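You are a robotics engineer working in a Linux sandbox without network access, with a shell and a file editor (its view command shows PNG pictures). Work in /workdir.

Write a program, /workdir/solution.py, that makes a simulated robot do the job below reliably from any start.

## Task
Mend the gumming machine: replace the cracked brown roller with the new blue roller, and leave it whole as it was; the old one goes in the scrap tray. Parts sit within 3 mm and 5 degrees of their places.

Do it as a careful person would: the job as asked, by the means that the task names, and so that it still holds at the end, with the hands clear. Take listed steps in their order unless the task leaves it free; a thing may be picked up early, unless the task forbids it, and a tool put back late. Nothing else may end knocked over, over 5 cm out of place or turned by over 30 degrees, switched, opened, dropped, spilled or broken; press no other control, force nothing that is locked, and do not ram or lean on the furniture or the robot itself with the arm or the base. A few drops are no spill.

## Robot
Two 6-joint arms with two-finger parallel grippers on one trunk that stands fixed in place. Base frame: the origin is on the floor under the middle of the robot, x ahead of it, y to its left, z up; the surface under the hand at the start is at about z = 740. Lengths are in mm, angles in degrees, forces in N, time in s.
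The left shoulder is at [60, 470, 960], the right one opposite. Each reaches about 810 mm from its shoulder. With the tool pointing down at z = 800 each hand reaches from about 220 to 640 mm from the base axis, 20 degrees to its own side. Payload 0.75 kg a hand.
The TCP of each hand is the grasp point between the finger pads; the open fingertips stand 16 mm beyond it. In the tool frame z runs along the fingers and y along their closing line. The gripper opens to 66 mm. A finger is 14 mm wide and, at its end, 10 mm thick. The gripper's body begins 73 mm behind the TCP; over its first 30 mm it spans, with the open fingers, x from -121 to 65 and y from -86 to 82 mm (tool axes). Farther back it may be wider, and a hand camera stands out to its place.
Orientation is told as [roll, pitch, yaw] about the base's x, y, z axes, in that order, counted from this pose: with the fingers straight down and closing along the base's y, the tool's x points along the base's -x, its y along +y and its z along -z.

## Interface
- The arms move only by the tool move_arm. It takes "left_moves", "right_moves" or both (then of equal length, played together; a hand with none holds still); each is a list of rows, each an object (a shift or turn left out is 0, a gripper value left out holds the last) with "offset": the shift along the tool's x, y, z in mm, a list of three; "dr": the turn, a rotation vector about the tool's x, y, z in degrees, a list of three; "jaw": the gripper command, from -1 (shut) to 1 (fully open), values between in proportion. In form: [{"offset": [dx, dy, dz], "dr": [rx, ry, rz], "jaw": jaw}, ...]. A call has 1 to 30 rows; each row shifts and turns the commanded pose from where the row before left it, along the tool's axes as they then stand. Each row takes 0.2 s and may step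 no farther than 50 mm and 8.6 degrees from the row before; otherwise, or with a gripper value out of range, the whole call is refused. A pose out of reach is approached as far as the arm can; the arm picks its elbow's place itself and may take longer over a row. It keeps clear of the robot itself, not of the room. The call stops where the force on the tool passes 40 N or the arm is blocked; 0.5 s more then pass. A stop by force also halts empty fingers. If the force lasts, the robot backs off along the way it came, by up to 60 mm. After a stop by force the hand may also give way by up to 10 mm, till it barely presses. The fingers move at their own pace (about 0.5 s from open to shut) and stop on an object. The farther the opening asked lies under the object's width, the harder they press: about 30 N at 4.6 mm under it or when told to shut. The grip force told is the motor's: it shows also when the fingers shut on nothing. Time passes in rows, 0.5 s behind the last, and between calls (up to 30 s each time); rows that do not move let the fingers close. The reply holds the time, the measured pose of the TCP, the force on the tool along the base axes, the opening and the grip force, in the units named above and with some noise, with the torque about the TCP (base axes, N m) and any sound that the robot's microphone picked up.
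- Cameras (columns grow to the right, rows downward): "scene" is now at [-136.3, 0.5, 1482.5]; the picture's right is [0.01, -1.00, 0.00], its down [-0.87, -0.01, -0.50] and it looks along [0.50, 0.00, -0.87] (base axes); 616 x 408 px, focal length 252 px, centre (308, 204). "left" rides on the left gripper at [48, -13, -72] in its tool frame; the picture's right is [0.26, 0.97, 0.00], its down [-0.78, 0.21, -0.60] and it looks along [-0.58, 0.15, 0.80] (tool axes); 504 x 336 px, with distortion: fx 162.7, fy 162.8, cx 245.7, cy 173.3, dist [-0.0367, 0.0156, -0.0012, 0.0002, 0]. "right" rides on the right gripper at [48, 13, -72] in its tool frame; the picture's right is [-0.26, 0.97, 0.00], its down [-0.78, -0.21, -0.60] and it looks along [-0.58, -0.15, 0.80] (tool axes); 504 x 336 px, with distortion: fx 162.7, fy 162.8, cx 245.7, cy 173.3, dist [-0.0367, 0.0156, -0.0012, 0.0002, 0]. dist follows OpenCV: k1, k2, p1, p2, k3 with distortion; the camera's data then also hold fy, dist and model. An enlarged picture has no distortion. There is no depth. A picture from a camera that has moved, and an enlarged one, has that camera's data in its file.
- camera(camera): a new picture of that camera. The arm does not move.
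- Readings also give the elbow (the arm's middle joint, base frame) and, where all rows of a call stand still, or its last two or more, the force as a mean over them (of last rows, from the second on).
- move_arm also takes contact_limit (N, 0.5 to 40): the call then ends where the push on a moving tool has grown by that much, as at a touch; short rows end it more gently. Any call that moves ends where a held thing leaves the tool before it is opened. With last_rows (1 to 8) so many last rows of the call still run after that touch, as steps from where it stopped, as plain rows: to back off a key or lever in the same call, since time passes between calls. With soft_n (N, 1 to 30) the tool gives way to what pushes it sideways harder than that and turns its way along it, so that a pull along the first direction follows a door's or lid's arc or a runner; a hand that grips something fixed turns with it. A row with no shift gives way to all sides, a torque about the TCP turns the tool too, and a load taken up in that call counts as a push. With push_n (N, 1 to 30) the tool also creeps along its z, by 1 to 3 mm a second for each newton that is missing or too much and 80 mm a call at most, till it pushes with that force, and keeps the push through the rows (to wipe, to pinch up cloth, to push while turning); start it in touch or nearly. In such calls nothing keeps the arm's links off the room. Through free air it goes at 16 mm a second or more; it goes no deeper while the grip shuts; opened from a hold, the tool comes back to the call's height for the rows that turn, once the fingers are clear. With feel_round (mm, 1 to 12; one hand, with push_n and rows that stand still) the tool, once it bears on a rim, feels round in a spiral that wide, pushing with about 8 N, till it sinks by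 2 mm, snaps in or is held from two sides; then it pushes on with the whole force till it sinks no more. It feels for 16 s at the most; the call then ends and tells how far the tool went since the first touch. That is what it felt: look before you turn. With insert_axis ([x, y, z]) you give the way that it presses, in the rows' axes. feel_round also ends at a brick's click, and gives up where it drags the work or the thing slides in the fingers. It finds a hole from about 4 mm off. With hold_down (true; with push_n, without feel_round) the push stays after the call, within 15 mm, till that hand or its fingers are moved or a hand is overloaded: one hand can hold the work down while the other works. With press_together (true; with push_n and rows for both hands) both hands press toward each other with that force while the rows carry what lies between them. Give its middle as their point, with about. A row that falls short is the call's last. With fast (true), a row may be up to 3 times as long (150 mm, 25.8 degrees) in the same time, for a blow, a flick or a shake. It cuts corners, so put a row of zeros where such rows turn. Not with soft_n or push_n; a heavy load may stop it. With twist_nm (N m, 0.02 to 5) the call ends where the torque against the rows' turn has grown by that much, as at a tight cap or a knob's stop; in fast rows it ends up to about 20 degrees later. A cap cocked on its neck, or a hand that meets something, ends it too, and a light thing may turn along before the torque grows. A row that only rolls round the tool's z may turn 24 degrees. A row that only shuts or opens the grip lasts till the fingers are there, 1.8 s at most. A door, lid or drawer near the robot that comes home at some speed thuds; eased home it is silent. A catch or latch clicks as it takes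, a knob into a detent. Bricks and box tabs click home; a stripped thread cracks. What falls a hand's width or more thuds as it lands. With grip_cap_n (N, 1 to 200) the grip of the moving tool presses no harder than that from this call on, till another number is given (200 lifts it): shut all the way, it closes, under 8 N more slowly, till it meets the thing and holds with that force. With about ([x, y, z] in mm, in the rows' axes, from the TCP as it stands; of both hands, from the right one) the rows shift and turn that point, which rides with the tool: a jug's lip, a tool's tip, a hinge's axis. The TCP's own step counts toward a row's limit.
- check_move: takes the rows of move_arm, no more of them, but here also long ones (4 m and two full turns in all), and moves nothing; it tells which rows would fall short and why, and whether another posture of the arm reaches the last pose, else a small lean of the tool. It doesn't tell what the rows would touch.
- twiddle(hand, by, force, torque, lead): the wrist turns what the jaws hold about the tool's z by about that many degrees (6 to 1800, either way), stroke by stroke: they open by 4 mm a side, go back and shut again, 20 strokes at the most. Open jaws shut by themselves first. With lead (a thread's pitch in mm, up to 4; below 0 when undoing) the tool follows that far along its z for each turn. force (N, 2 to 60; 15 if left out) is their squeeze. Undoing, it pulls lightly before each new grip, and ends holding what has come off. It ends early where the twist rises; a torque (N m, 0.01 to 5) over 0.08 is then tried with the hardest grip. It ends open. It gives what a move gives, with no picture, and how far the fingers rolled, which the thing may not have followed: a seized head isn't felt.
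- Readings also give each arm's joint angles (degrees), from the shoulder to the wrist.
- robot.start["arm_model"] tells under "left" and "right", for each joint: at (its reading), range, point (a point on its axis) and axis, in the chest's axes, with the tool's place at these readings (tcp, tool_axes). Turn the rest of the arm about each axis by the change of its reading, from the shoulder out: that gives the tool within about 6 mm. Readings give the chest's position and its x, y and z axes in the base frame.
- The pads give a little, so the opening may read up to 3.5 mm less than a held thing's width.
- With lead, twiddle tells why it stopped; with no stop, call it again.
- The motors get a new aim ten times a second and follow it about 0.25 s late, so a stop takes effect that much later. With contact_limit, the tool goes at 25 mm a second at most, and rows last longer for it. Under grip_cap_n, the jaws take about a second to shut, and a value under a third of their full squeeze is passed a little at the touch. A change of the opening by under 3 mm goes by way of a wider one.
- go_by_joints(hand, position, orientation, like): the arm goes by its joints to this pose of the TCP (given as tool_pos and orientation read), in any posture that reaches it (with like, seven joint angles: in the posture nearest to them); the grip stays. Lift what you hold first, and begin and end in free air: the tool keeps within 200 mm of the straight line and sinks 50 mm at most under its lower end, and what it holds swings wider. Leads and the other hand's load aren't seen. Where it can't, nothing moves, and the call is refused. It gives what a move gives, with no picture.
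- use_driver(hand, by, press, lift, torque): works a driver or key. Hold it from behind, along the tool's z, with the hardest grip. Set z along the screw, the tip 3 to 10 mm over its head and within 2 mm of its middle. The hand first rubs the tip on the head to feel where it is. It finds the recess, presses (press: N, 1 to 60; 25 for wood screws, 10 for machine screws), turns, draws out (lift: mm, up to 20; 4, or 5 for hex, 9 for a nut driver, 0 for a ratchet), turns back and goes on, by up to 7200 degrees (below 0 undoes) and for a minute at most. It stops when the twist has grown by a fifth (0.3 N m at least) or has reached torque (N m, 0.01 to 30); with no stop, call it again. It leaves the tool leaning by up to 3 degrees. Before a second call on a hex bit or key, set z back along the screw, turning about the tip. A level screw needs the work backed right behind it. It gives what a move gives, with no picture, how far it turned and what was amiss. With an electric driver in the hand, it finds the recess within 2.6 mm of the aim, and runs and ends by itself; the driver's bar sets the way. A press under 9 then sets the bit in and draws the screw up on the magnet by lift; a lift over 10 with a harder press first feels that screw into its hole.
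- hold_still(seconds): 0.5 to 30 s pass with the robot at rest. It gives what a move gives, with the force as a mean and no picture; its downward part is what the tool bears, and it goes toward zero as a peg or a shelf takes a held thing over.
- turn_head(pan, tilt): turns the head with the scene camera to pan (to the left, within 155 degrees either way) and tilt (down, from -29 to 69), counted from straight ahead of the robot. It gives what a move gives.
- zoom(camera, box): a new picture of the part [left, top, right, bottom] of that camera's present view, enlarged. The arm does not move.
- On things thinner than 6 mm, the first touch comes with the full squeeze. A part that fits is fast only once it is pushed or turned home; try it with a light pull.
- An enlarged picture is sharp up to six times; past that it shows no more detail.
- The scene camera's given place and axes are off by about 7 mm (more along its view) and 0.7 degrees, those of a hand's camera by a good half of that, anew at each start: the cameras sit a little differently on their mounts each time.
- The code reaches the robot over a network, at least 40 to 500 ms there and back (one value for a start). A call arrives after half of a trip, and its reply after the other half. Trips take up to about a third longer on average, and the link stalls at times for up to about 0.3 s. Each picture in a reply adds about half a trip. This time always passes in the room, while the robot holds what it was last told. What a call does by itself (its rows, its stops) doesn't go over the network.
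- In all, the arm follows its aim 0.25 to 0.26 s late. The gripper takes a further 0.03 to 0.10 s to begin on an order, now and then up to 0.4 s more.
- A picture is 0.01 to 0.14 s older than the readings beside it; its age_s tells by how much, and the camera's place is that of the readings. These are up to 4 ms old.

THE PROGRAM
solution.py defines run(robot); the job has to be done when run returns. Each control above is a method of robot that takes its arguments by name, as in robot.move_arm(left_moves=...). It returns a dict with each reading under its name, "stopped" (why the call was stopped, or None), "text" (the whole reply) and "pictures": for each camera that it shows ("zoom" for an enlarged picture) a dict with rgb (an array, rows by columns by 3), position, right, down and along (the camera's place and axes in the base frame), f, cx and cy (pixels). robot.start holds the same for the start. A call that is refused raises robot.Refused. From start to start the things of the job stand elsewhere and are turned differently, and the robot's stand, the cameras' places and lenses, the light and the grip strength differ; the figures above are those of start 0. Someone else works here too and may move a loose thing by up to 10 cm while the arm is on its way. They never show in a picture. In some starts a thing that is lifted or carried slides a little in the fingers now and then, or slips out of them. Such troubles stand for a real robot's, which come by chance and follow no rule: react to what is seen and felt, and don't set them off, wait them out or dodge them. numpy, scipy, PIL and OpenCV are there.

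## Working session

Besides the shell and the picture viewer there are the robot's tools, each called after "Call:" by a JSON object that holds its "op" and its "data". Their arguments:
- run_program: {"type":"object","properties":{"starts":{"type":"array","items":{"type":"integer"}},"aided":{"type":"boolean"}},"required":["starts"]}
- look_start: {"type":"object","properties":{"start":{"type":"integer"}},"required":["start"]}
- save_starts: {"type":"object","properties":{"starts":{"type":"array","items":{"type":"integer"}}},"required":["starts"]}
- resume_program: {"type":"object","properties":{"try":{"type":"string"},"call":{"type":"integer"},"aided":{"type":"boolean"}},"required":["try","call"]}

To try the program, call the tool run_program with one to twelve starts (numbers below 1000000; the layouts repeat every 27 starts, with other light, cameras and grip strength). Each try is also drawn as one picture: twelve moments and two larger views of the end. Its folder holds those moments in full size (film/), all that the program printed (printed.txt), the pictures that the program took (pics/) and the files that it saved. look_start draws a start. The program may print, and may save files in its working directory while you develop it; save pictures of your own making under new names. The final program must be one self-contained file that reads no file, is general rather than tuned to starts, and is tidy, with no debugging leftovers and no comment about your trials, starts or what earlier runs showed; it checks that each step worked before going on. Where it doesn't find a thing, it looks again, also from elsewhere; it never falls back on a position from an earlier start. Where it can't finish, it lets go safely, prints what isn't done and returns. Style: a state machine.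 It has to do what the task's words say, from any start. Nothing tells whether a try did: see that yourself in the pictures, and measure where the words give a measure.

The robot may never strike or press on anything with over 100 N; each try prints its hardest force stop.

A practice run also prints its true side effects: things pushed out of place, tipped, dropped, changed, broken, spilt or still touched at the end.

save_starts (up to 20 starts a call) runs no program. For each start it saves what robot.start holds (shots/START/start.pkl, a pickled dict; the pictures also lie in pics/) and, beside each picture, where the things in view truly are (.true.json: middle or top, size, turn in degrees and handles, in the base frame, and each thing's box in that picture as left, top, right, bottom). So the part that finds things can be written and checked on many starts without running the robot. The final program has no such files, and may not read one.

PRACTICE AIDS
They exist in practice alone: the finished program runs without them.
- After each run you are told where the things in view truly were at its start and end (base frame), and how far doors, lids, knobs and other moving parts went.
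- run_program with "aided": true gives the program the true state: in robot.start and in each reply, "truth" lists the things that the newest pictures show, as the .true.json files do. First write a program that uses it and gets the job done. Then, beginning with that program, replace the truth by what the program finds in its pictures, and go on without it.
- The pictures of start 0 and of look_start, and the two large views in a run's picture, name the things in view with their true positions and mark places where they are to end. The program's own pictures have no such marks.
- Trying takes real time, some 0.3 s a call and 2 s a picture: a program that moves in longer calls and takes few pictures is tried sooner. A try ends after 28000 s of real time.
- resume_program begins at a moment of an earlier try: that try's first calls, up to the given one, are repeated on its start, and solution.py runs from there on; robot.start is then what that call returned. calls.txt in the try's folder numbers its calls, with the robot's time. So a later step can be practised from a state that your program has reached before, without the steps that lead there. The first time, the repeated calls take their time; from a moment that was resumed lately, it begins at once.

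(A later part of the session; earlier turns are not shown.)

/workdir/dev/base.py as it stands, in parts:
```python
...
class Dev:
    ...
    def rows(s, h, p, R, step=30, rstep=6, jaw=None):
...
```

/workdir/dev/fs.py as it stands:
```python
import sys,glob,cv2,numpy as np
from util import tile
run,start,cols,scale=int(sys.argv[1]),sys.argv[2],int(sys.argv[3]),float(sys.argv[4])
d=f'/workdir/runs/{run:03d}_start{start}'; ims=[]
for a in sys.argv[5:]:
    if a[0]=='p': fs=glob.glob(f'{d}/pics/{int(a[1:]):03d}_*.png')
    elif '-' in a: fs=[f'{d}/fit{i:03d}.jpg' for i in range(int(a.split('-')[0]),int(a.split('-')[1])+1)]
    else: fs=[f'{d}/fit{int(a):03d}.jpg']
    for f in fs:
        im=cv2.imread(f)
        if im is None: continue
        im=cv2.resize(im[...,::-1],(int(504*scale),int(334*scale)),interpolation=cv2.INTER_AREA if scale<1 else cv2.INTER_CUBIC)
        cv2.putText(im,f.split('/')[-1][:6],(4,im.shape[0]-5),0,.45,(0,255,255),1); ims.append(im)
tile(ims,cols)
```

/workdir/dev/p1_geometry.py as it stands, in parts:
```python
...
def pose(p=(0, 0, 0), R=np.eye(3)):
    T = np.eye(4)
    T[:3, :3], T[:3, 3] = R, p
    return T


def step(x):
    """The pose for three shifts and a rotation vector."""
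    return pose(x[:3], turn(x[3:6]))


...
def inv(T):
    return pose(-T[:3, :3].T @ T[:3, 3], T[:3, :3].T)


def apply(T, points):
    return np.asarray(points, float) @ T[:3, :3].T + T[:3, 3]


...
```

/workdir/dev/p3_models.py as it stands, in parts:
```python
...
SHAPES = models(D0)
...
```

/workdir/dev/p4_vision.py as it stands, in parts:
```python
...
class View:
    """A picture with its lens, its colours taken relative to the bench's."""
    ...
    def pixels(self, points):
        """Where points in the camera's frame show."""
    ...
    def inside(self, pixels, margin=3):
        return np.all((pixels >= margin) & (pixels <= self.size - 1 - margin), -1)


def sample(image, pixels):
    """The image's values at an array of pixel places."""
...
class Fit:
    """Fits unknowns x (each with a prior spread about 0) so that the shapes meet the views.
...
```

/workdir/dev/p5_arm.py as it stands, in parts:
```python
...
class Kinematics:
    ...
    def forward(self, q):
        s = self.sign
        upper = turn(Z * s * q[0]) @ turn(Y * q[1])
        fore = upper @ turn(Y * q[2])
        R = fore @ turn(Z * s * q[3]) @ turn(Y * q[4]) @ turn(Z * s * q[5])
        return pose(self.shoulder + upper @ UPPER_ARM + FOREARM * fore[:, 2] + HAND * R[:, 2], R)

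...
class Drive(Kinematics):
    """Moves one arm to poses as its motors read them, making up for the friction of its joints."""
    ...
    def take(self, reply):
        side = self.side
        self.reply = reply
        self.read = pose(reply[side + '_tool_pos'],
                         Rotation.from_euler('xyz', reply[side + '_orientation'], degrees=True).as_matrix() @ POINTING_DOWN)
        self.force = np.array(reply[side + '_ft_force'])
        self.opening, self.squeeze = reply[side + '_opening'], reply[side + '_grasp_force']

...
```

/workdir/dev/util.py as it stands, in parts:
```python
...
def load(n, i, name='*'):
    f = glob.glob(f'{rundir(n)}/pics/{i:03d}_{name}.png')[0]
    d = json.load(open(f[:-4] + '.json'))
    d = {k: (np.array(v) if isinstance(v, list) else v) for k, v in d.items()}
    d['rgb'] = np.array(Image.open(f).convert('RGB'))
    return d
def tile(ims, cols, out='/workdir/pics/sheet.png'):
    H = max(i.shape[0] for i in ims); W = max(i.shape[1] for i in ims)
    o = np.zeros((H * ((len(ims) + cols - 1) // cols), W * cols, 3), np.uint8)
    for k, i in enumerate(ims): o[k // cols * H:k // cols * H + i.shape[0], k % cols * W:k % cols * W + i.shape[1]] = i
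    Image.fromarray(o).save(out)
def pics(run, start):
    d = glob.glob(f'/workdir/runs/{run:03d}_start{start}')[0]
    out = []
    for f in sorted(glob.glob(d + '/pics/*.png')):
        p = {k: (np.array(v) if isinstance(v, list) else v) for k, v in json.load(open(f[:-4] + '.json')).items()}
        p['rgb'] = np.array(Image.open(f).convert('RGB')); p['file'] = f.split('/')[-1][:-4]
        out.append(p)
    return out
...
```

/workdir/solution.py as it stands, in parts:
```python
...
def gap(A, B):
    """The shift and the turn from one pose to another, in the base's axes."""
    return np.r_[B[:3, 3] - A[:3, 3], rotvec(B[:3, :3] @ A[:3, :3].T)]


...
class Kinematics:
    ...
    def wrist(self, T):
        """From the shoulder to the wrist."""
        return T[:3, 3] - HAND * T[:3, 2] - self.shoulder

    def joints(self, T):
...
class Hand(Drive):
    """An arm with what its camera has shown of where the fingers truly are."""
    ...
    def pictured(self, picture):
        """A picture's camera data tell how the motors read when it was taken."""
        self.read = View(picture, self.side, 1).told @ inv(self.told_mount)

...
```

View /workdir/pics/sheet.png

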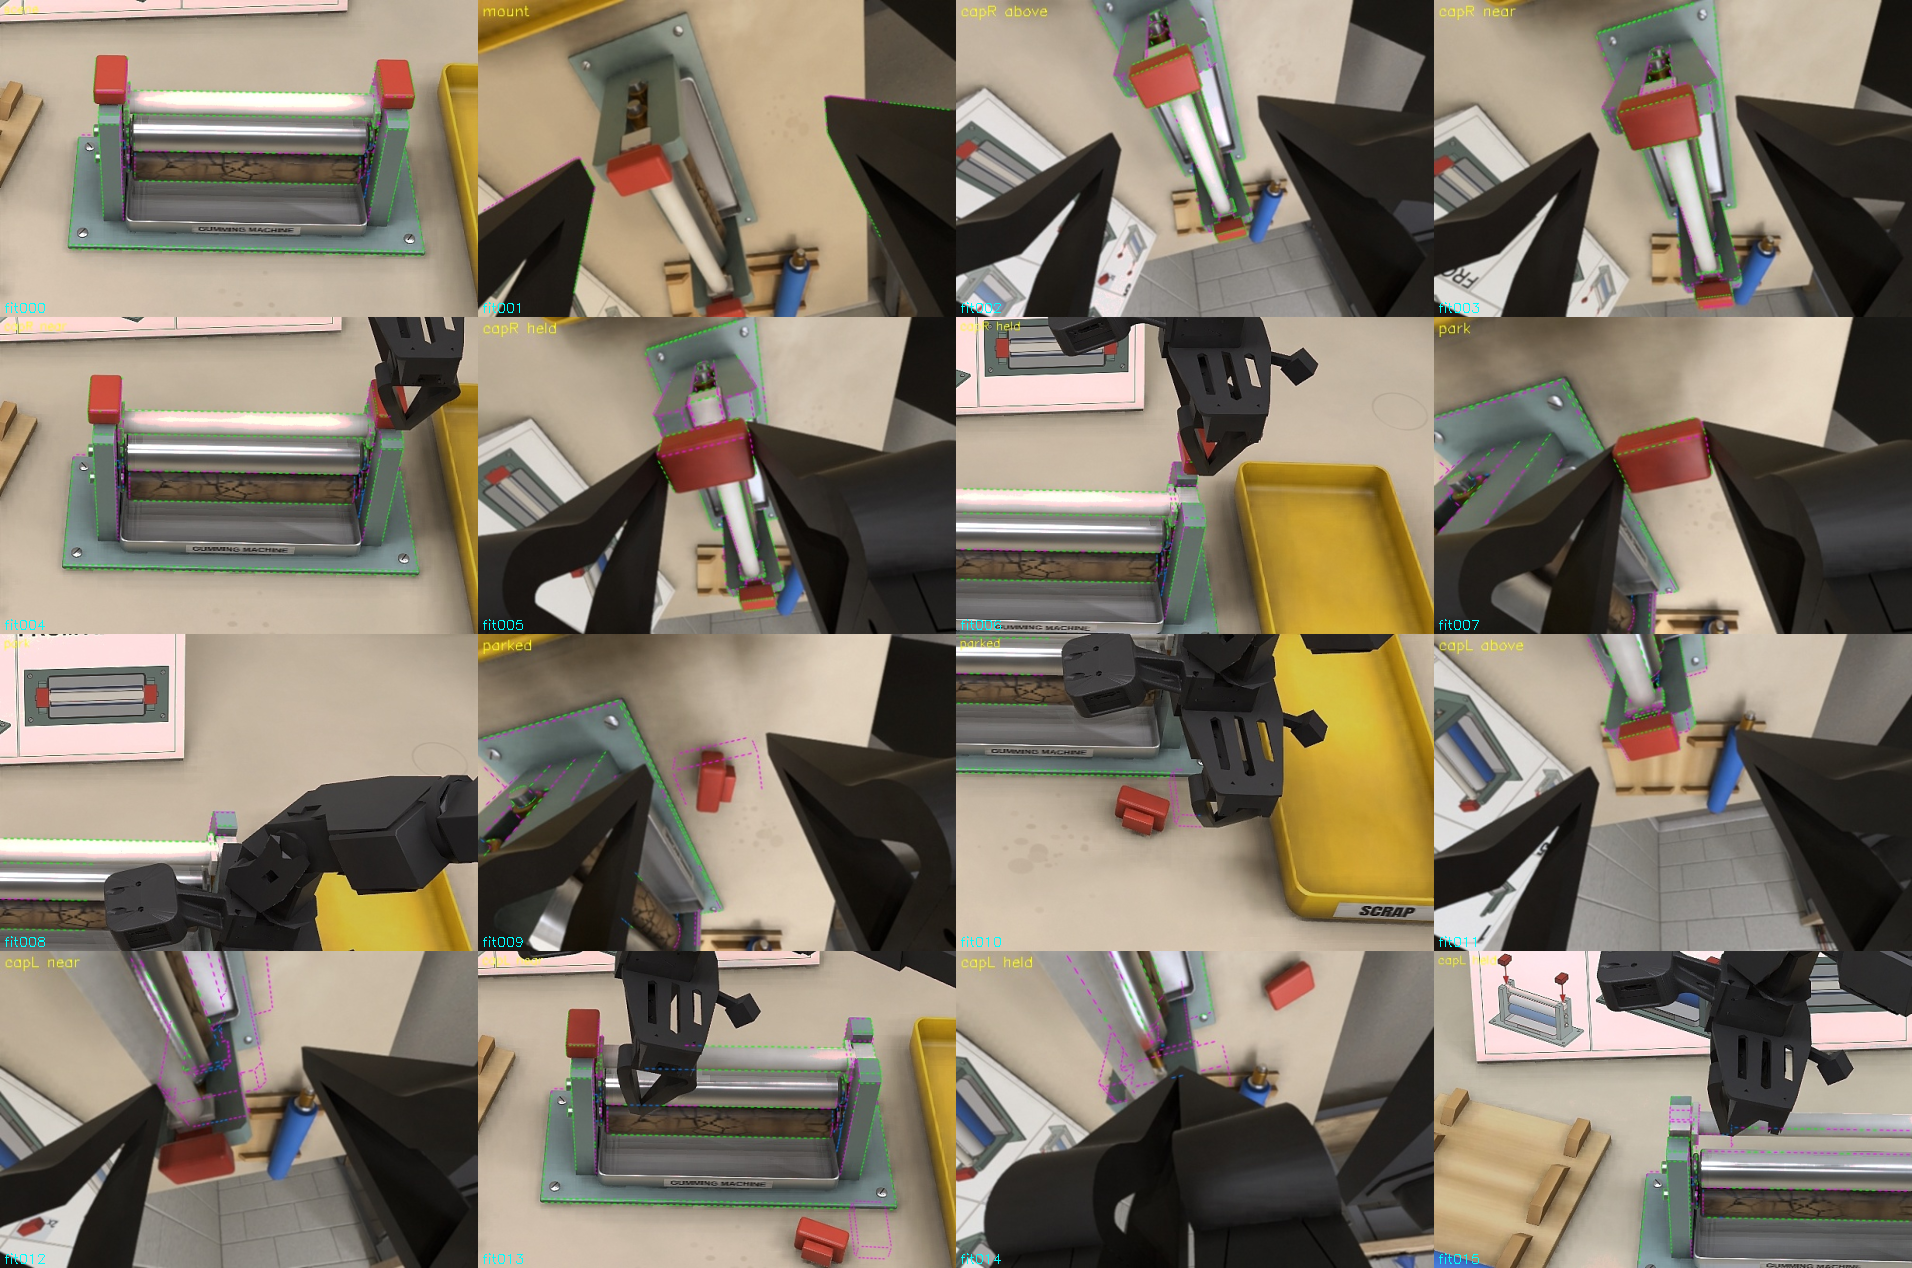

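```bash
cd /workdir/dev && python fs.py 11 2 4 0.95 23 24 p92 p93 p94 32 33 p121 p122 p123 p156 p157 p160 p162 p164 p166; cat > an11.py <<'EOF'
import pickle,glob,json
from util import *
exec(open('/workdir/runs/011_start2/solution.py').read())
log,fits=pickle.load(open('/workdir/runs/011_start2/log.pkl','rb'))
st=pickle.load(open('/workdir/shots/2/start.pkl','rb'))
class R: start=st
a=Hand(R,'right'); P=[p for p in pics(11,2) if p['file'][4:]=='zoom' and p['position'][0]>0][1:]
k=0
for tag,vs,fr in fits:
    while not(abs(P[k]['f']-vs[0][2][0])<1e-3): k+=1
    a.pictured(P[k]); k+=1; T=fr['right body']
    print('%-12s'%tag,a.joints(a.read),'%4.0f'%np.linalg.norm(a.wrist(a.read)),gap(a.read,T),a.joints(T)-a.joints(a.read))
EOF
python an11.py
```

```text
capR above   [ 38.5  31.2  69.1  -0.3  79.8 -51.4]  530 [-4.6  0.9  8.8  9.4  4.2 -3.9] [-3.6 -2.8  3.6 10.3 -2.9 -1.9]
capR near    [ 41.9  35.2  68.1 -10.4  79.6 -50.1]  533 [-8.5 -0.8  2.2  9.5  4.9 -4. ] [-3.6 -3.2  4.5 10.6 -3.8 -1.8]
capR held    [ 41.9  35.   65.4 -10.6  83.  -49.9]  539 [-8.4 -0.1  1.3  9.4  4.9 -3.6] [-3.5 -3.1  4.5 10.4 -3.8 -1.6]
park         [ 48.8  29.3 102.5  -8.   47.3 -44.2]  424 [-7.4 -2.3  4.3  7.3  4.7 -8. ] [-3.4 -2.5  3.3 11.4 -3.1 -2.9]
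parked       [ 48.3  29.3 101.   -8.4  50.5 -45.1]  429 [-8.2 -1.8  5.2  7.3  4.7 -7.9] [-3.3 -2.6  3.3 11.  -2.8 -2.5]
capL above   [ 52.6  57.1  25.4  -0.8  87.6 -39.3]  601 [ 1.5  5.3 26.2  8.5  5.2 -1.5] [-2.8 -2.6  1.   9.4 -1.7 -0.1]
capL near    [ 52.6  56.5  33.    0.2  81.8 -40.5]  595 [ 4.6  5.4 24.   8.5  5.5 -2.3] [-3.1 -2.   0.1  9.7 -1.3 -0.7]
capL held    [ 53.   56.7  29.5  -0.5  85.8 -39.1]  598 [-6.1  5.1 19.1  8.4  6.4 -2.2] [-2.5 -4.5  5.9 10.2 -4.  -0.1]
park         [ 50.4  32.1  98.7   5.8  39.7 -52.4]  438 [ 0.7 -4.  13.   6.8  4.3 -8.5] [-3.1 -3.   3.6 11.3 -2.6 -2.6]
parked       [ 50.   32.   97.9   4.7  42.2 -51.9]  441 [ 0.9 -2.5 12.   6.6  4.9 -8.6] [-3.3 -2.4  2.7 11.2 -1.6 -2.2]
pipe above   [ 45.7  36.7  66.    0.7  63.8 -50.7]  538 [-2.2 -3.1 11.6  8.5  4.5 -4.3] [-3.1 -3.4  4.7 10.  -3.9 -1.5]
pipe near    [ 45.5  39.3  69.9   2.   57.7 -52.6]  528 [ 0.5 -3.5 12.   8.1  4.4 -5.2] [-3.1 -2.9  3.9 10.  -3.3 -1.7]
pipe held    [ 45.6  39.   68.4   1.4  60.4 -51.8]  532 [-0.3 -2.2 12.9  8.6  4.6 -5.4] [-3.2 -3.1  4.  10.3 -3.5 -1.4]
parked       [ 61.1  32.3 100.1  -6.8  35.6 -34.1]  432 [ 0.1 -4.3 10.9  6.4  6.4 -8.4] [-3.4 -2.7  2.8 13.1 -2.3 -3.9]
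steel above  [ 45.7  37.6  66.5   1.6  63.  -51.2]  537 [-0.8 -3.6 12.4  8.6  4.7 -4.7] [-3.3 -3.2  4.4 10.3 -3.6 -1.7]
steel near   [ 45.6  42.4  71.1   2.5  54.4 -53.8]  525 [ 1.5 -4.1 11.4  8.   4.3 -6. ] [-3.2 -2.9  4.2 10.2 -3.6 -1.8]
steel held   [ 45.7  39.9  67.5   1.1  61.4 -51.5]  534 [-0.4 -2.6 11.4  8.4  4.6 -5.1] [-3.2 -3.   4.2 10.2 -3.5 -1.6]
parked       [ 38.3  39.3  80.1 -17.7  28.4 -50.9]  500 [  5.7 -14.3  16.1   8.3   3.   -6.5] [-3.1 -2.9  2.5 10.2 -2.3 -1.3]
brown above  [ 45.8  38.9  69.1   1.1  58.6 -51.9]  530 [ 0.4 -4.6 12.4  8.1  4.6 -5.2] [-3.2 -3.   4.  10.  -3.1 -1.6]
brown near   [ 45.8  45.1  73.    2.9  48.9 -54.6]  520 [ 3.6 -7.  12.5  7.9  3.9 -6.8] [-3.3 -3.2  4.7 10.5 -3.9 -2.2]
brown held   [ 45.6  45.1  69.2   2.3  55.3 -52.6]  530 [ 1.5 -4.8 11.5  8.1  4.2 -6.3] [-3.3 -3.2  4.8 10.3 -4.  -1.8]
```

View /workdir/pics/sheet.png

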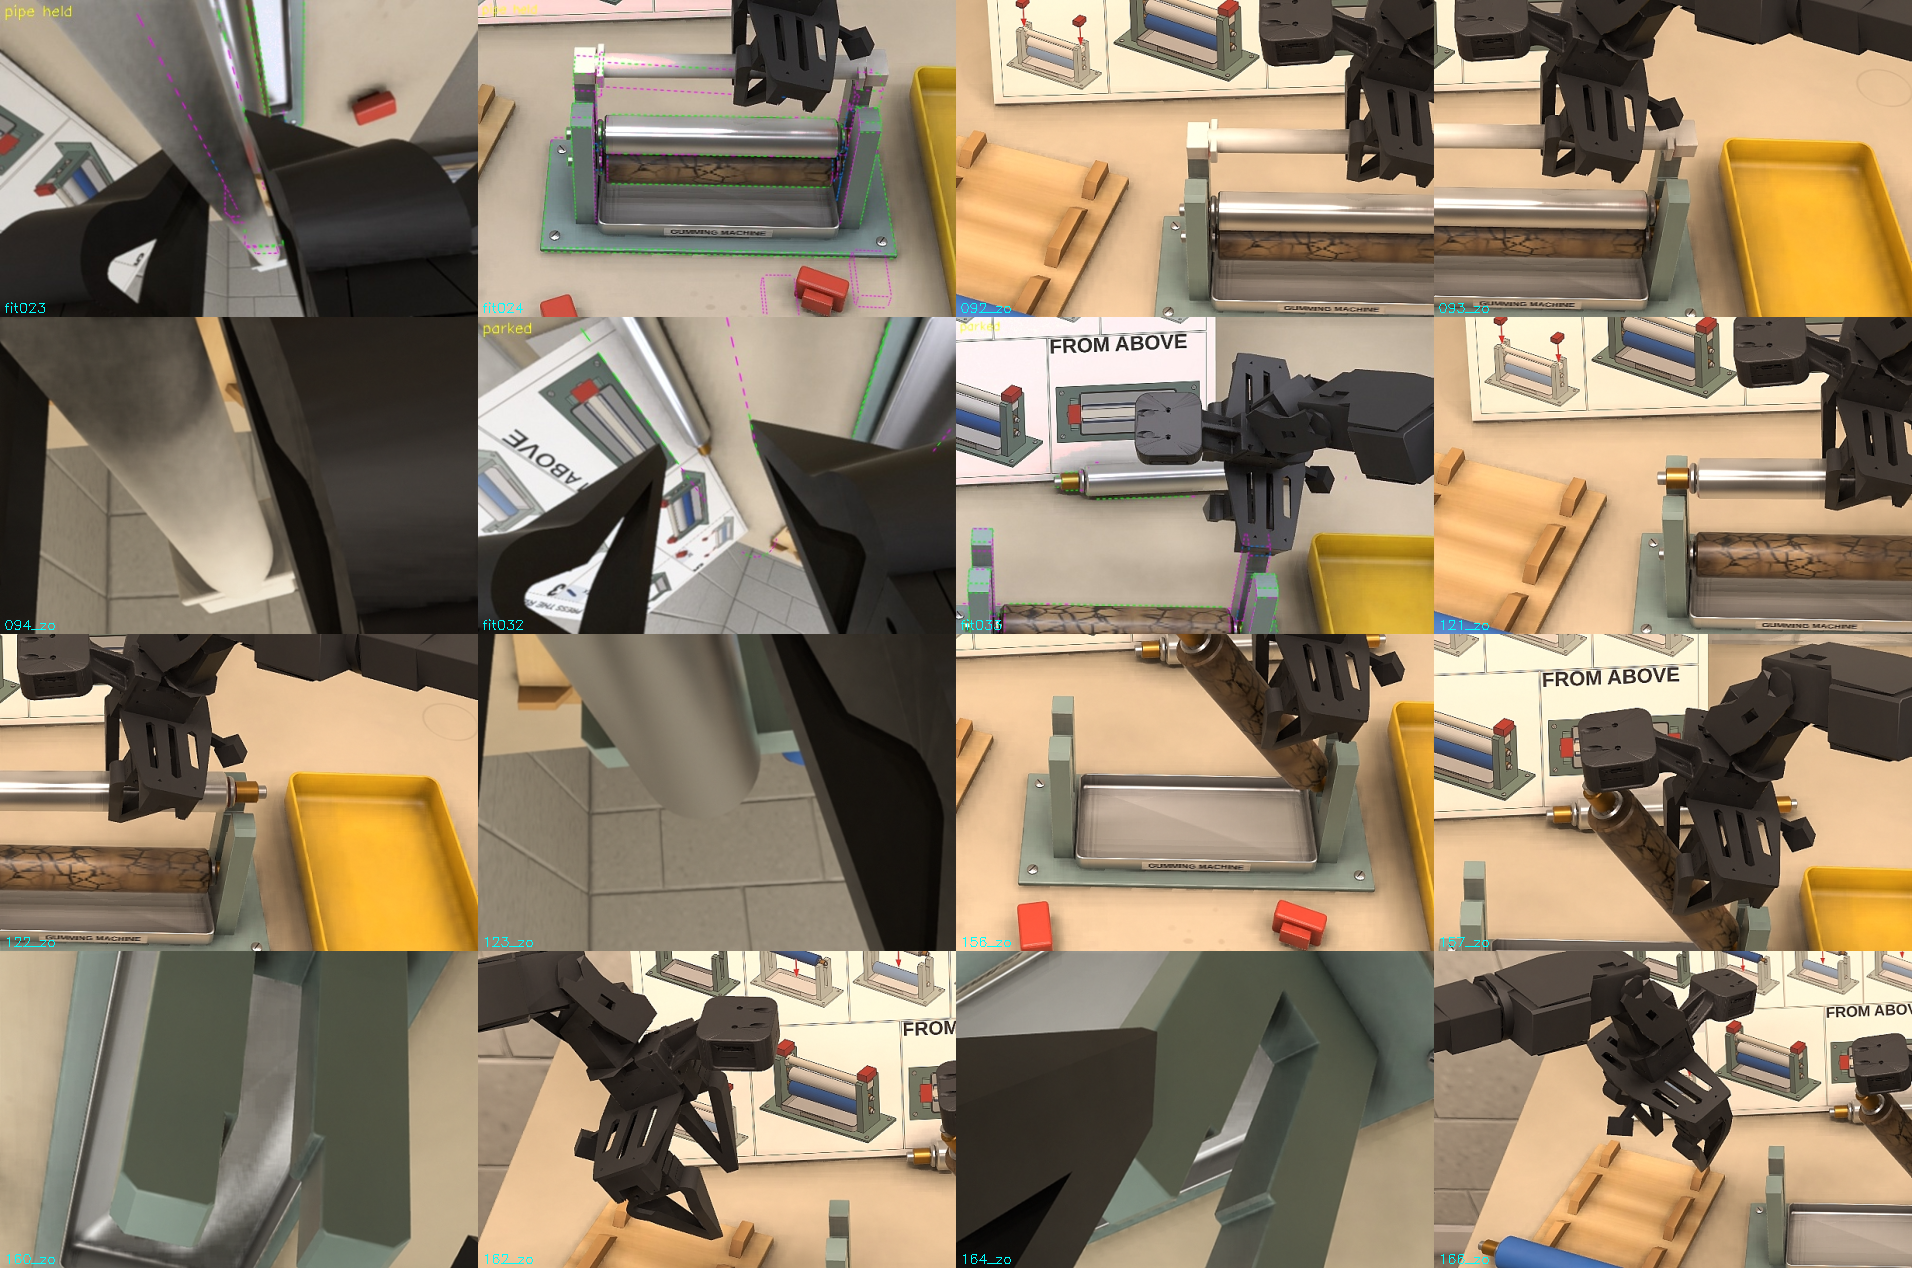

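```bash
cd /workdir/dev && python fs.py 11 2 3 1.25 35 36 37 38 p152 p153 p154 p160 p164; python - <<'EOF'
import pickle,numpy as np
log,fits=pickle.load(open('/workdir/runs/011_start2/log.pkl','rb'))
for i,(n,kw,r) in enumerate(log):
    if r.get('stopped'): print(i,r['time'],len(kw.get('right_moves',[])),r['right_tool_pos'],r['stopped'][:70])
print(log[-25][2]['text'])
EOF
```

```text
26 35.2 7 [355.6, -160.8, 793.3] stopped in row 5 (right hand): the force on the tool passed its limit 
46 58.9 5 [458.1, 25.7, 874.5] stopped in row 4 (right hand): the force on the tool passed its limit 
48 63.2 6 [432.9, 25.9, 887.3] stopped in row 6 (right hand): the held thing left the tool; the comma
80 103.1 6 [302.0, -59.9, 750.7] stopped in row 6 (right hand): the force on the tool passed its limit 
104 131.7 12 [553.8, -115.6, 841.8] stopped in row 12 (right hand): the force on the tool passed its limit
105 133.5 22 [554.1, -117.4, 841.1] stopped in row 6 (right hand): the force on the tool passed its limit 
107 136.2 4 [553.7, -116.9, 842.2] stopped in row 4 (right hand): the force on the tool passed its limit 
125 157.8 14 [449.6, -61.9, 809.6] stopped in row 12 (right hand): the force on the tool passed its limit
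131 161.9 14 [440.0, -97.9, 888.4] stopped in row 7 (right hand): the force on the tool passed its limit 
time: 147.6
left_tool_pos: [247.7, 403.5, 1051.0]
left_orientation: [-0.4, -1.2, -20.1]
left_ft_force: [-0.4, -0.2, 0.2]
left_moment: [0.0, 0.01, 0.01]
left_opening: 66.1
left_grasp_force: 0.1
left_joint angles: [19.0, -31.2, 0.0, 120.6, 0.4, 89.6, -1.1]
left_elbow: [-38.3, 500.9, 1245.3]
right_tool_pos: [447.1, -59.8, 793.3]
right_orientation: [-9.0, -9.6, 99.6]
right_ft_force: [0.0, 1.8, -0.2]
right_moment: [-0.16, 0.18, 0.25]
right_opening: 60.0
right_grasp_force: 0.1
right_joint angles: [45.9, 45.2, 0.0, 73.0, 3.0, 48.9, -54.6]
right_elbow: [239.5, -285.1, 1127.3]
right joints allow a turn about the tool's z of: [230.0, -120.0]
chest position: [0.2, 0.0, 960.2]
chest axes: [[1.0, 0.0, -0.0001], [0.0, 1.0, -0.0001], [0.0001, 0.0001, 1.0]]
head pan, tilt: [1.4, 40.9]
stops so far: 6, the hardest at 55 N
```

View /workdir/pics/sheet.png

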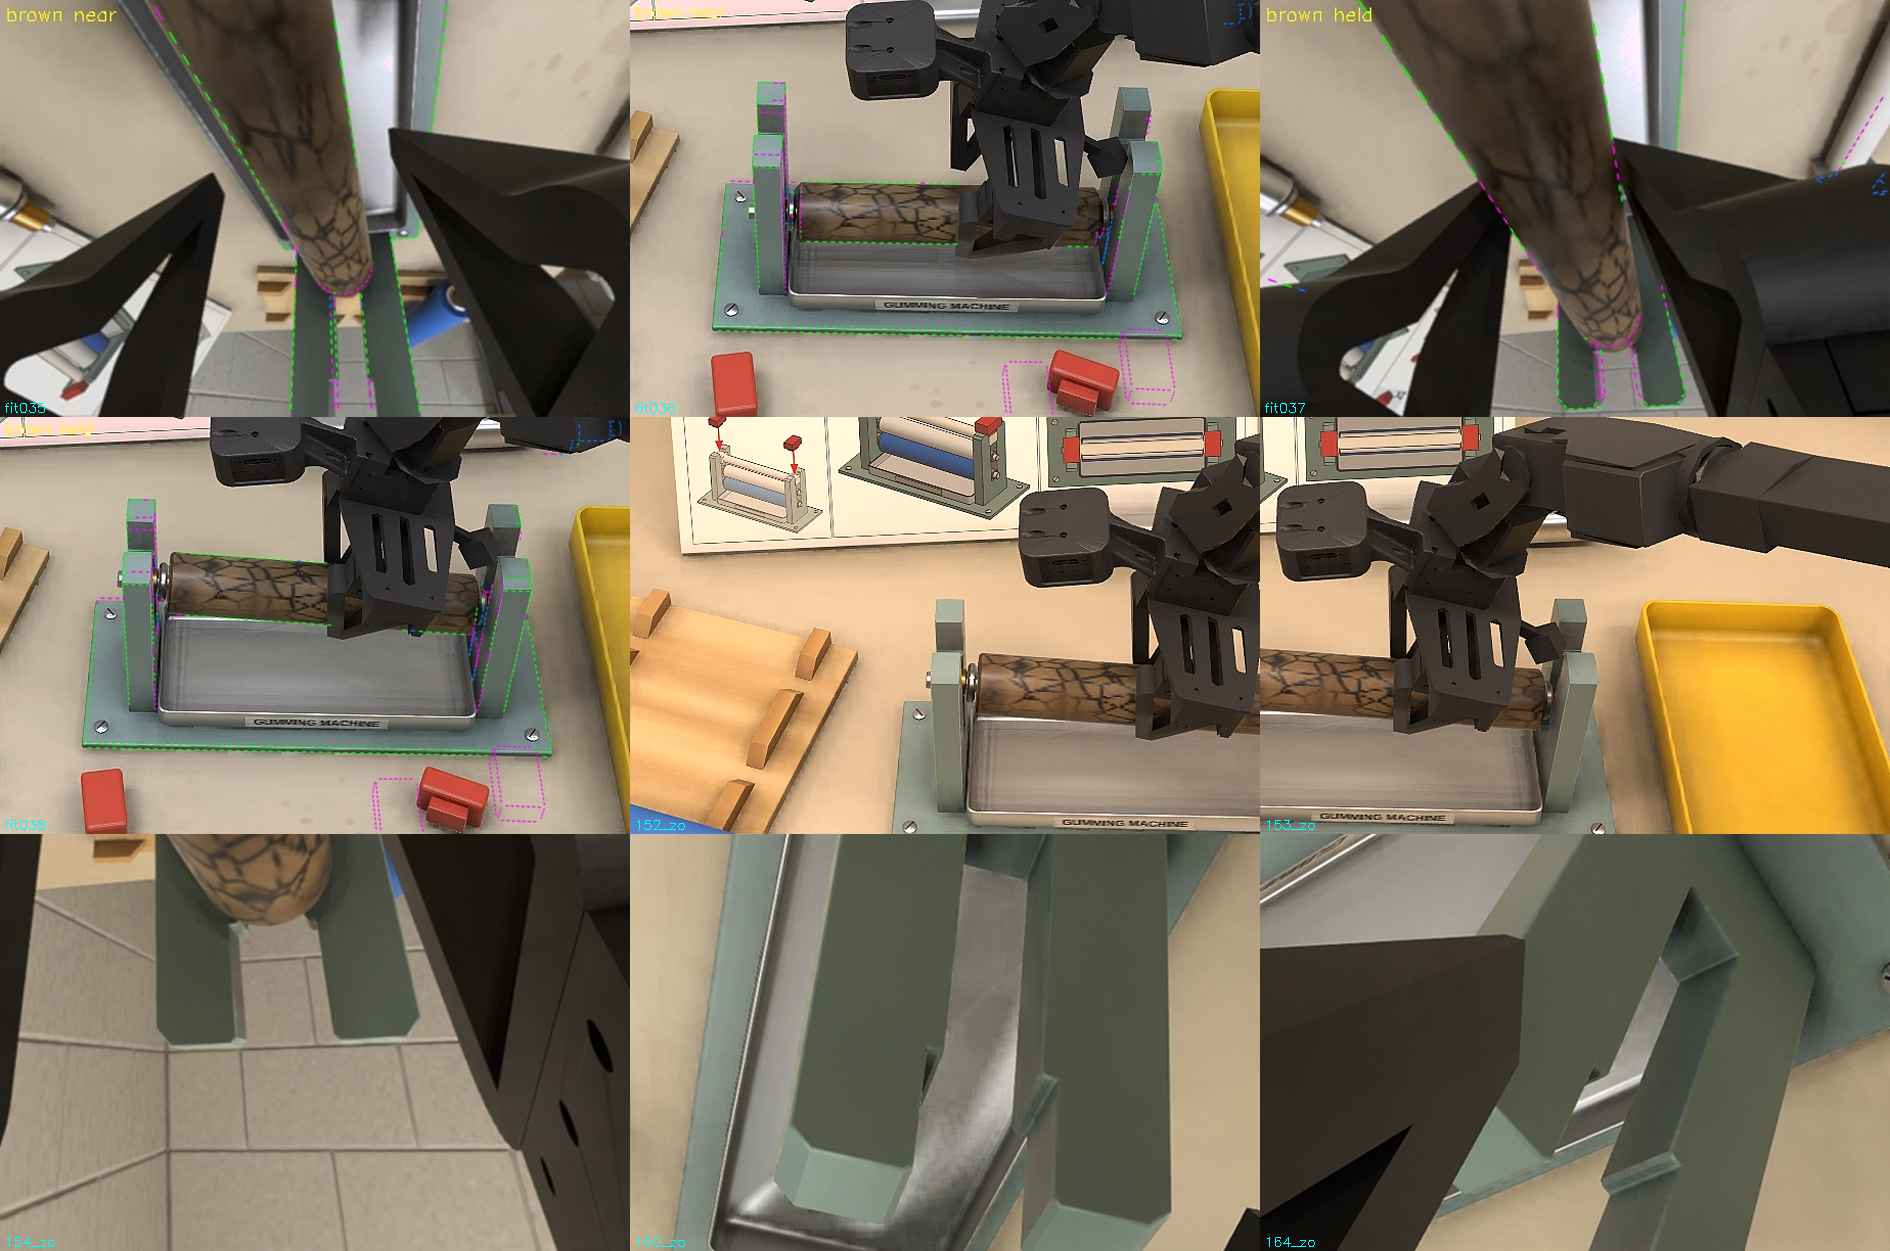

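```bash
cd /workdir/dev && cat > /tmp/k.py <<'EOF'
import pickle
exec(open('p1_geometry.py').read()); exec(open('p5_arm.py').read())
np.set_printoptions(precision=2,suppress=True,linewidth=170)
log,fits=pickle.load(open('/workdir/runs/011_start2/log.pkl','rb'))
class R: start=pickle.load(open('/workdir/shots/2/start.pkl','rb'))
a=Drive(R,'right'); aim=a.read; rows=[]
for i,(n,kw,r) in enumerate(log):
    if 'right_moves' not in kw: continue
    for m in kw['right_moves']: aim=aim@step(np.r_[m['offset'],m['dr']])
    q0=a.joints(a.read); a.take(r)
    if r['stopped']: aim=a.read; continue
    q=a.joints(a.read); T=a.forward(q)
    J=np.array([gap(T,a.forward(q+d)) for d in np.eye(6)*.01]).T/.01; J[:3]*=180/np.pi/1000
    rows.append((i,q-a.joints(aim),J.T@np.r_[a.force,r['right_moment']],q-q0,J[2],a.opening))
E=np.array([r[1] for r in rows]); TQ=np.array([r[2] for r in rows])
for j in range(6):
    A=np.c_[np.radians(E[:,j]),np.ones(len(E))]; x=np.linalg.lstsq(A,TQ[:,j],rcond=None)[0]; print(j,x,(A@x-TQ[:,j]).std(),TQ[:,j].std())
for r in rows[-38:]: print(r[0],'e',r[1],'dq',r[3].round(1),r[5])
EOF
python /tmp/k.py
```

```text
0 [74.67  0.2 ] 0.3249913559691718 0.6843813837250298
1 [82.8  -0.08] 1.2860513291398803 1.711021982342869
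2 [59.84  0.09] 1.0891170154163465 1.2881187808897179
3 [ 8.76 -0.02] 0.19772608137407163 0.20538876473559747
4 [24.02  0.  ] 0.9103445481468091 0.9427697465421196
5 [9.3  0.02] 0.09295431744293545 0.11790580352677149
60 e [-0.68  0.32  0.92  0.26 -0.39 -0.33] dq [  0.1 -13.1 -11.4  -4.4  24.2   7.4] 55.0
61 e [ 0.01 -0.72 -0.27  0.1   0.22  0.2 ] dq [ -4.4  17.9 -20.7   0.2  -2.5  -6. ] 49.9
63 e [ 0.06 -0.88  0.08  0.08  0.2   0.03] dq [-0.2  2.6  3.6  1.3 -5.5 -2. ] 49.9
64 e [-0.13 -0.51  0.05  0.58  0.11 -0.73] dq [-0.   0.   0.3  0.1 -0.6 -0. ] 49.9
67 e [-0.12 -0.93  0.08 -0.11 -0.22  0.43] dq [-0.1  1.4  1.1  0.3 -2.8 -0.1] 49.9
68 e [-0.1  -0.64 -0.02 -0.2  -0.25  0.58] dq [ 0.  -0.   0.1 -0.  -0.1  0. ] 49.9
69 e [-0.11 -0.6  -0.13  0.27 -0.09 -0.18] dq [-0.   0.  -0.   0.5  0.1 -0.8] 49.9
70 e [-0.15 -0.58  0.17  0.63 -0.31 -0.88] dq [-0.   0.  -0.   0.   0.3 -0.1] 49.9
71 e [-0.14 -0.49 -0.05  0.23 -0.1  -0.59] dq [ 0.   0.1 -0.2 -0.4  0.2  0.3] 16.5
72 e [-0.06  0.77  0.93  0.63 -0.78 -0.93] dq [ 0.1 -0.  -0.4 -0.2  0.8  0.5] 16.5
73 e [-0.03  0.68  1.3   0.23 -0.68 -0.73] dq [ 0.1 -1.9 -1.9 -0.8  4.1  1.2] 16.5
79 e [ 0.02 -0.81 -0.39 -0.67  0.34  0.38] dq [ 15.3  -3.3  31.7  -8.3 -28.9  17. ] 16.5
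81 e [-0.2  -0.04 -0.06 -0.15 -0.25 -0.03] dq [-0.2 -0.  -0.1 -0.2 -0.3 -0. ] 28.5
82 e [-0.44  0.79  0.66 -0.08 -0.2  -0.18] dq [ 0.6 -4.3 -0.3 -0.5  5.7  1.4] 28.5
85 e [-0.28  0.18  1.64 -0.12 -0.85 -0.04] dq [  0.3 -15.   -9.6  -0.9  23.9   1.4] 28.5
86 e [ 0.26 -0.57  0.46 -0.04 -0.64  0.51] dq [-15.6  20.2 -24.2   9.1   3.6 -18.4] 60.3
88 e [ 0.21 -0.4  -0.27  0.24  0.07  0.17] dq [-0.2  4.8  4.7  1.6 -9.2 -3. ] 60.3
89 e [ 0.08 -0.22  0.37  0.65 -0.6  -0.67] dq [-0.   0.   0.1 -0.1  0.3 -0. ] 60.3
90 e [ 0.06 -0.23  0.24  0.78  0.02 -0.8 ] dq [-0.  0. -0.  0.  0. -0.] 60.3
91 e [ 0.07 -0.27  0.28  0.78 -0.28 -0.84] dq [-0.  -0.   0.  -0.1 -0.1  0. ] 60.3
92 e [ 0.09 -0.24  0.26  0.43  0.01 -0.62] dq [ 0.   0.  -0.  -0.4  0.2  0.3] 60.3
95 e [ 0.07 -0.47 -0.21  0.14  0.02  0.35] dq [-0.1  1.5  1.1  0.7 -3.3 -0.6] 60.3
96 e [ 0.08 -0.33 -0.37  0.23  0.28  0.09] dq [ 0.   0.1 -0.2  0.1  0.3 -0.3] 29.4
97 e [ 0.12  1.44 -0.08  0.65 -1.09 -0.76] dq [ 0.  -0.   0.1 -0.3  0.4  0.4] 29.4
98 e [ 0.21  1.9   0.91  0.24 -0.11 -0.45] dq [ 0.1 -4.1 -4.5 -1.8  9.7  2.7] 29.4
106 e [-0.01 -0.02  0.03  0.17  0.04 -0.02] dq [-0.  -0.   0.   0.2  0.  -0. ] 41.3
110 e [-0.44  1.14  0.07 -0.03  0.23  0.1 ] dq [  0.3  -5.8 -10.6   4.1  17.4  -5.1] 41.3
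111 e [-0.18 -0.65 -0.54 -0.81  0.2   0.7 ] dq [ 7.3  5.3 -0.4 14.4 12.8  4.5] 60.0
113 e [ 0.3  -0.52 -0.84 -0.73 -0.02  0.71] dq [-0.2  6.2  3.7  2.5 -9.8 -3.2] 60.0
114 e [ 0.14 -0.13 -0.81 -0.06 -0.09  0.01] dq [-0.   0.1  0.2  0.4 -0.1 -0.4] 60.0
115 e [ 0.28 -0.21 -0.44 -0.31 -0.42 -0.43] dq [ 0.1 -0.   0.  -0.5  0.1  0.3] 60.0
116 e [ 0.17 -0.21 -0.44  0.04 -0.48 -0.69] dq [ 0.  -0.   0.  -0.  -0.   0.1] 60.0
117 e [ 0.21 -0.14 -0.59 -0.18 -0.27 -0.62] dq [ 0.1  0.1 -0.1 -0.3  0.2  0.2] 60.0
120 e [ 0.32 -0.6   0.49 -0.62  0.15  0.18] dq [-0.1  2.1  0.   1.2 -1.6 -1.4] 60.0
121 e [ 0.07 -0.16  0.07 -0.22 -0.34 -0.59] dq [-0.1  0.1 -0.1 -0.4 -0.6  0.7] 60.0
122 e [ 0.17 -0.23  0.12 -0.45 -0.2   0.21] dq [-0.   0.  -0.   0.4  0.4 -0.3] 60.0
123 e [ 0.17 -0.22  0.12 -0.45 -0.21  0.21] dq [ 0.  0.  0.  0. -0. -0.] 35.4
124 e [ 0.27  1.84  0.09 -0.24 -1.15 -0.6 ] dq [ 0.1 -0.  -0.1 -0.4  0.2  0.4] 35.4
```

```bash
cd /workdir/dev && cat > off.py <<'EOF'
import sys,time,pickle; sys.path.insert(0,'/workdir/dev')
from util import *
for f in ('p1_geometry','p2_shapes','p3_models','p4_vision','p5_arm','bundle'): exec(open(f'/workdir/dev/{f}.py').read())
np.set_printoptions(precision=1,suppress=True,linewidth=170)
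def bench(p,M,C=None):
    v=View(p,'c',1); g=np.array([(x,y,0) for x in range(-150,151,8) for y in range(-180,251,8) if abs(x)>62 or abs(y)>145])
    px=v.pixels(apply(inv(v.told if C is None else C)@M,g)); c=sample(v.rgb,px[v.inside(px)]); c=c[c.mean(1)>110]
    return np.median(c,0) if len(c)>10 else np.array([200,185,165.])
def wire(im,v,C,T,shape,col=(0,255,0),up=1):
    for s in shape.solids:
        for a,b,r,n1,n2,cr in s.edges:
            p=(v.pixels(apply(inv(C)@T,np.array([a,b])))+.5)*up-.5
            if np.abs(p).max()<5000: cv2.line(im,tuple((p[0]*16).astype(int)),tuple((p[1]*16).astype(int)),col,1,cv2.LINE_AA,4)
EOF
cat > a12.py <<'EOF'
exec(open('/workdir/dev/off.py').read())
P={int(p['file'][:3]):p for p in pics(11,2)}; M=pose([452,-55,740]); out={}; ims=[]
sh={'frame':SHAPES['frame']}
for wide,near in ((161,160),(165,164)):
    vs=[View(P[i],'c',bench(P[wide],M)) for i in (wide,near)]; C=vs[0].told; piv=pose(C[:3,3]+80*C[:3,2]); best=None
    for k in range(6):
        x0=np.r_[0,0,0,np.random.default_rng(k).normal(0,3,3)]*(k>0)
        F=Fit(vs[:1],sh,['frame'],lambda x:{'frame':M,'c':piv@step(x+x0)@inv(piv)@C},[10,10,10,4,4,4])
        if best is None or F.support['frame']>best.support['frame']: best=F
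    C2=best.frames['c']
    F=Fit(vs,sh,['frame'],lambda x:{'frame':M,'c':C2@step(x)},[2,2,2,.7,.7,.7],False); print(F.support,gap(C,F.frames['c']))
    out[wide]=out[near]=F.frames['c']
    for k,v in enumerate(vs):
        im=cv2.resize(P[(wide,near)[k]]['rgb'],None,fx=1.85,fy=1.85,interpolation=cv2.INTER_CUBIC); wire(im,v,F.frames['c'],M,sh['frame'],up=1.85); ims.append(im)
tile(ims,2); pickle.dump(out,open('/tmp/c12.pkl','wb'))
EOF
python a12.py
```

```text
{'frame': 0.6152678165634816} [ 4.1 -0.4  0.3 -1.   0.1 -1.4]
{'frame': 0.4986356966135575} [ 0.2  2.9 -1.5 -0.8  0.2 -1. ]
```

View /workdir/pics/sheet.png

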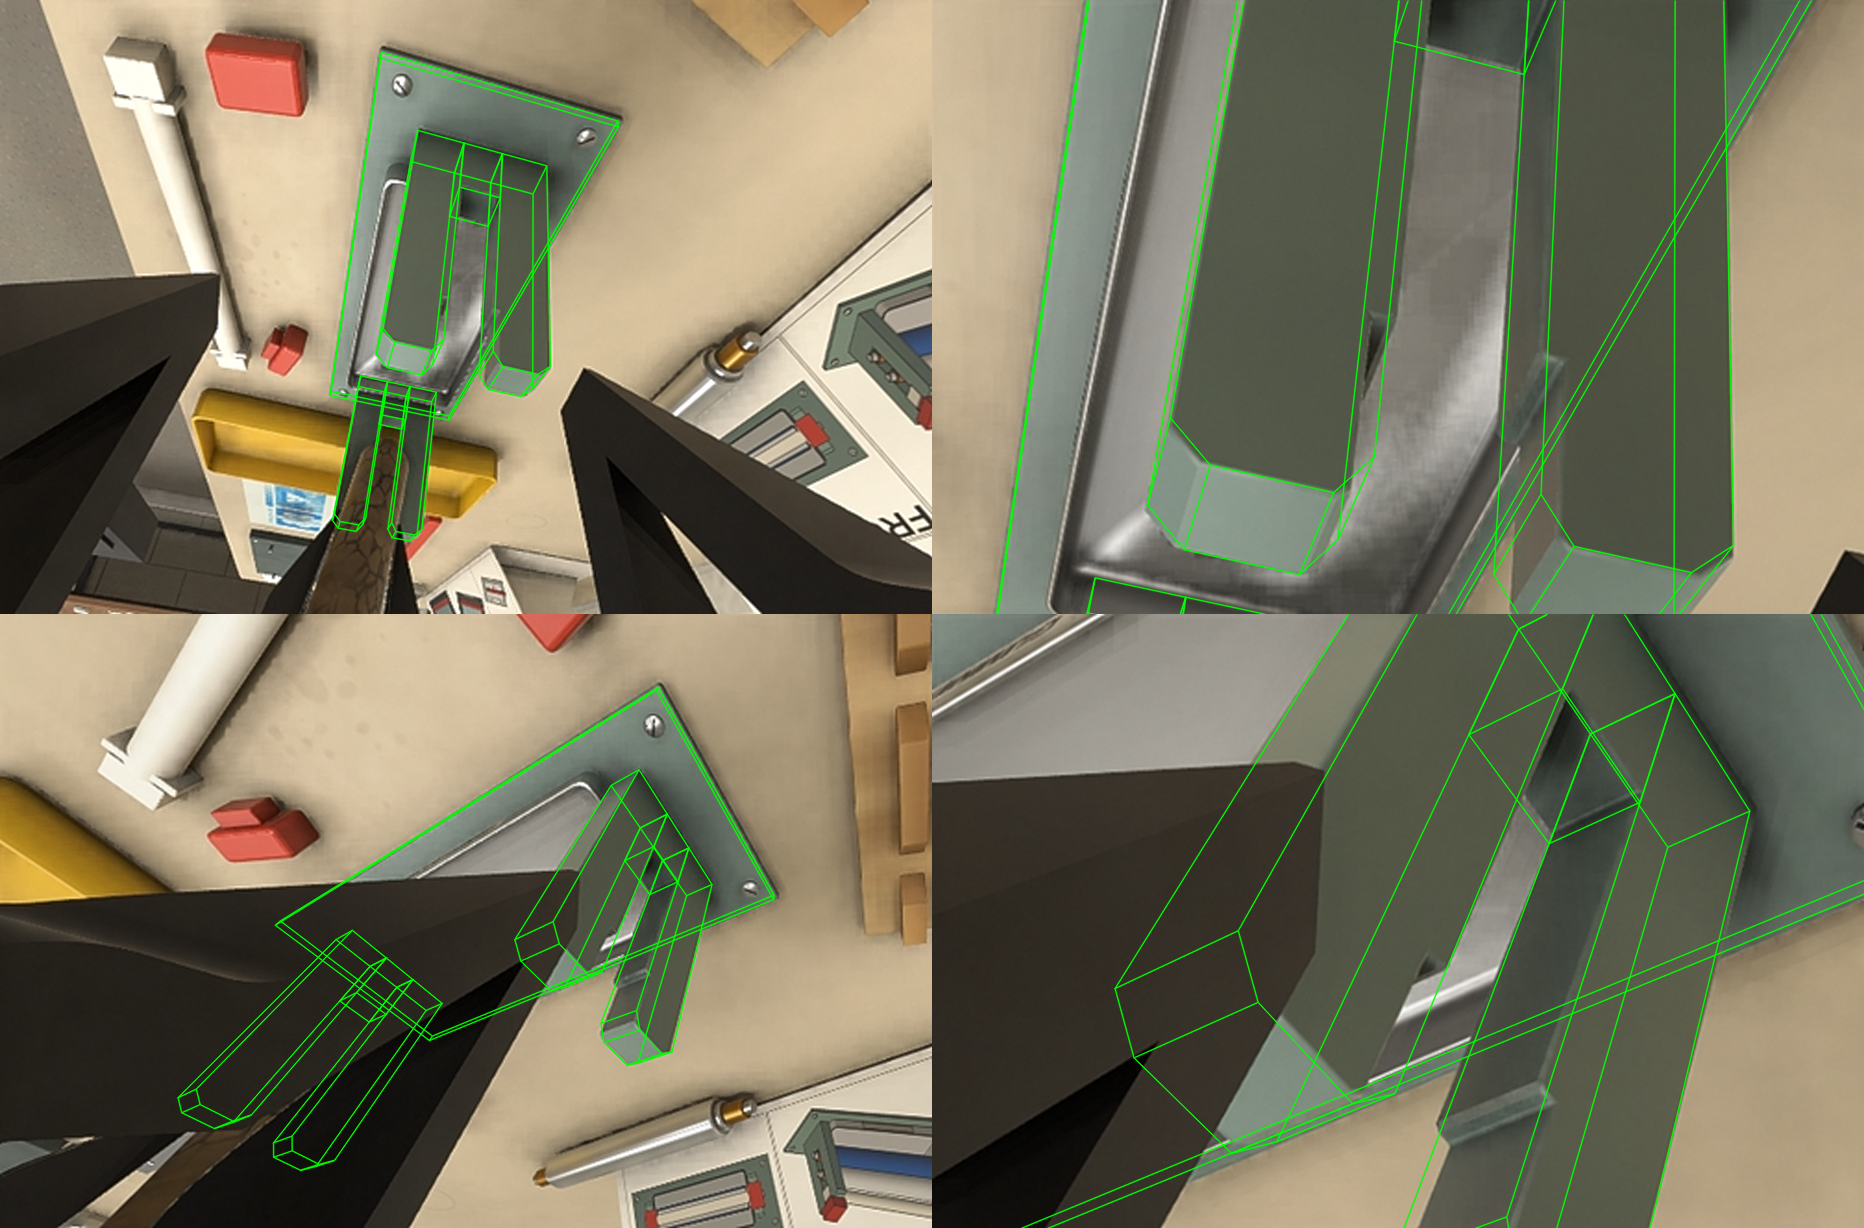

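```bash
cd /workdir/dev && cat > a13.py <<'EOF'
exec(open('/workdir/dev/off.py').read())
P={int(p['file'][:3]):p for p in pics(11,2)}; M=pose([452,-55,740]); out=pickle.load(open('/tmp/c12.pkl','rb'))
log,fits=pickle.load(open('/workdir/runs/011_start2/log.pkl','rb'))
out[154]=fits[-1][2]['right']; out[141]=fits[-2][2]['right']
ims=[]
for i,y in ((160,113),(164,113),(160,97),(154,97),(141,97)):
    v=View(P[i],'c',1); xs=np.arange(-17,17,.1); zs=np.arange(135,30,-.1)
    G=np.stack([np.tile(xs,(len(zs),1)),np.full((len(zs),len(xs)),y),np.tile(zs[:,None],(1,len(xs)))],-1)
    im=(255*(sample(v.rgb,v.pixels(apply(inv(out[i])@M,G)))/255)**.6).clip(0,255).astype(np.uint8).copy()
    for z in range(40,135,10):
        r=int((135-z)*10); cv2.putText(im,str(z),(0,r),0,.4,(255,255,0),1)
        for x in (-12,-10,-8,0,8,10,12): cv2.line(im,(int((x+17)*10),r-4),(int((x+17)*10),r+4),(255,0,0),1)
    ims.append(im)
tile(ims,5)
EOF
python a13.py
```

```text
(no output)
```

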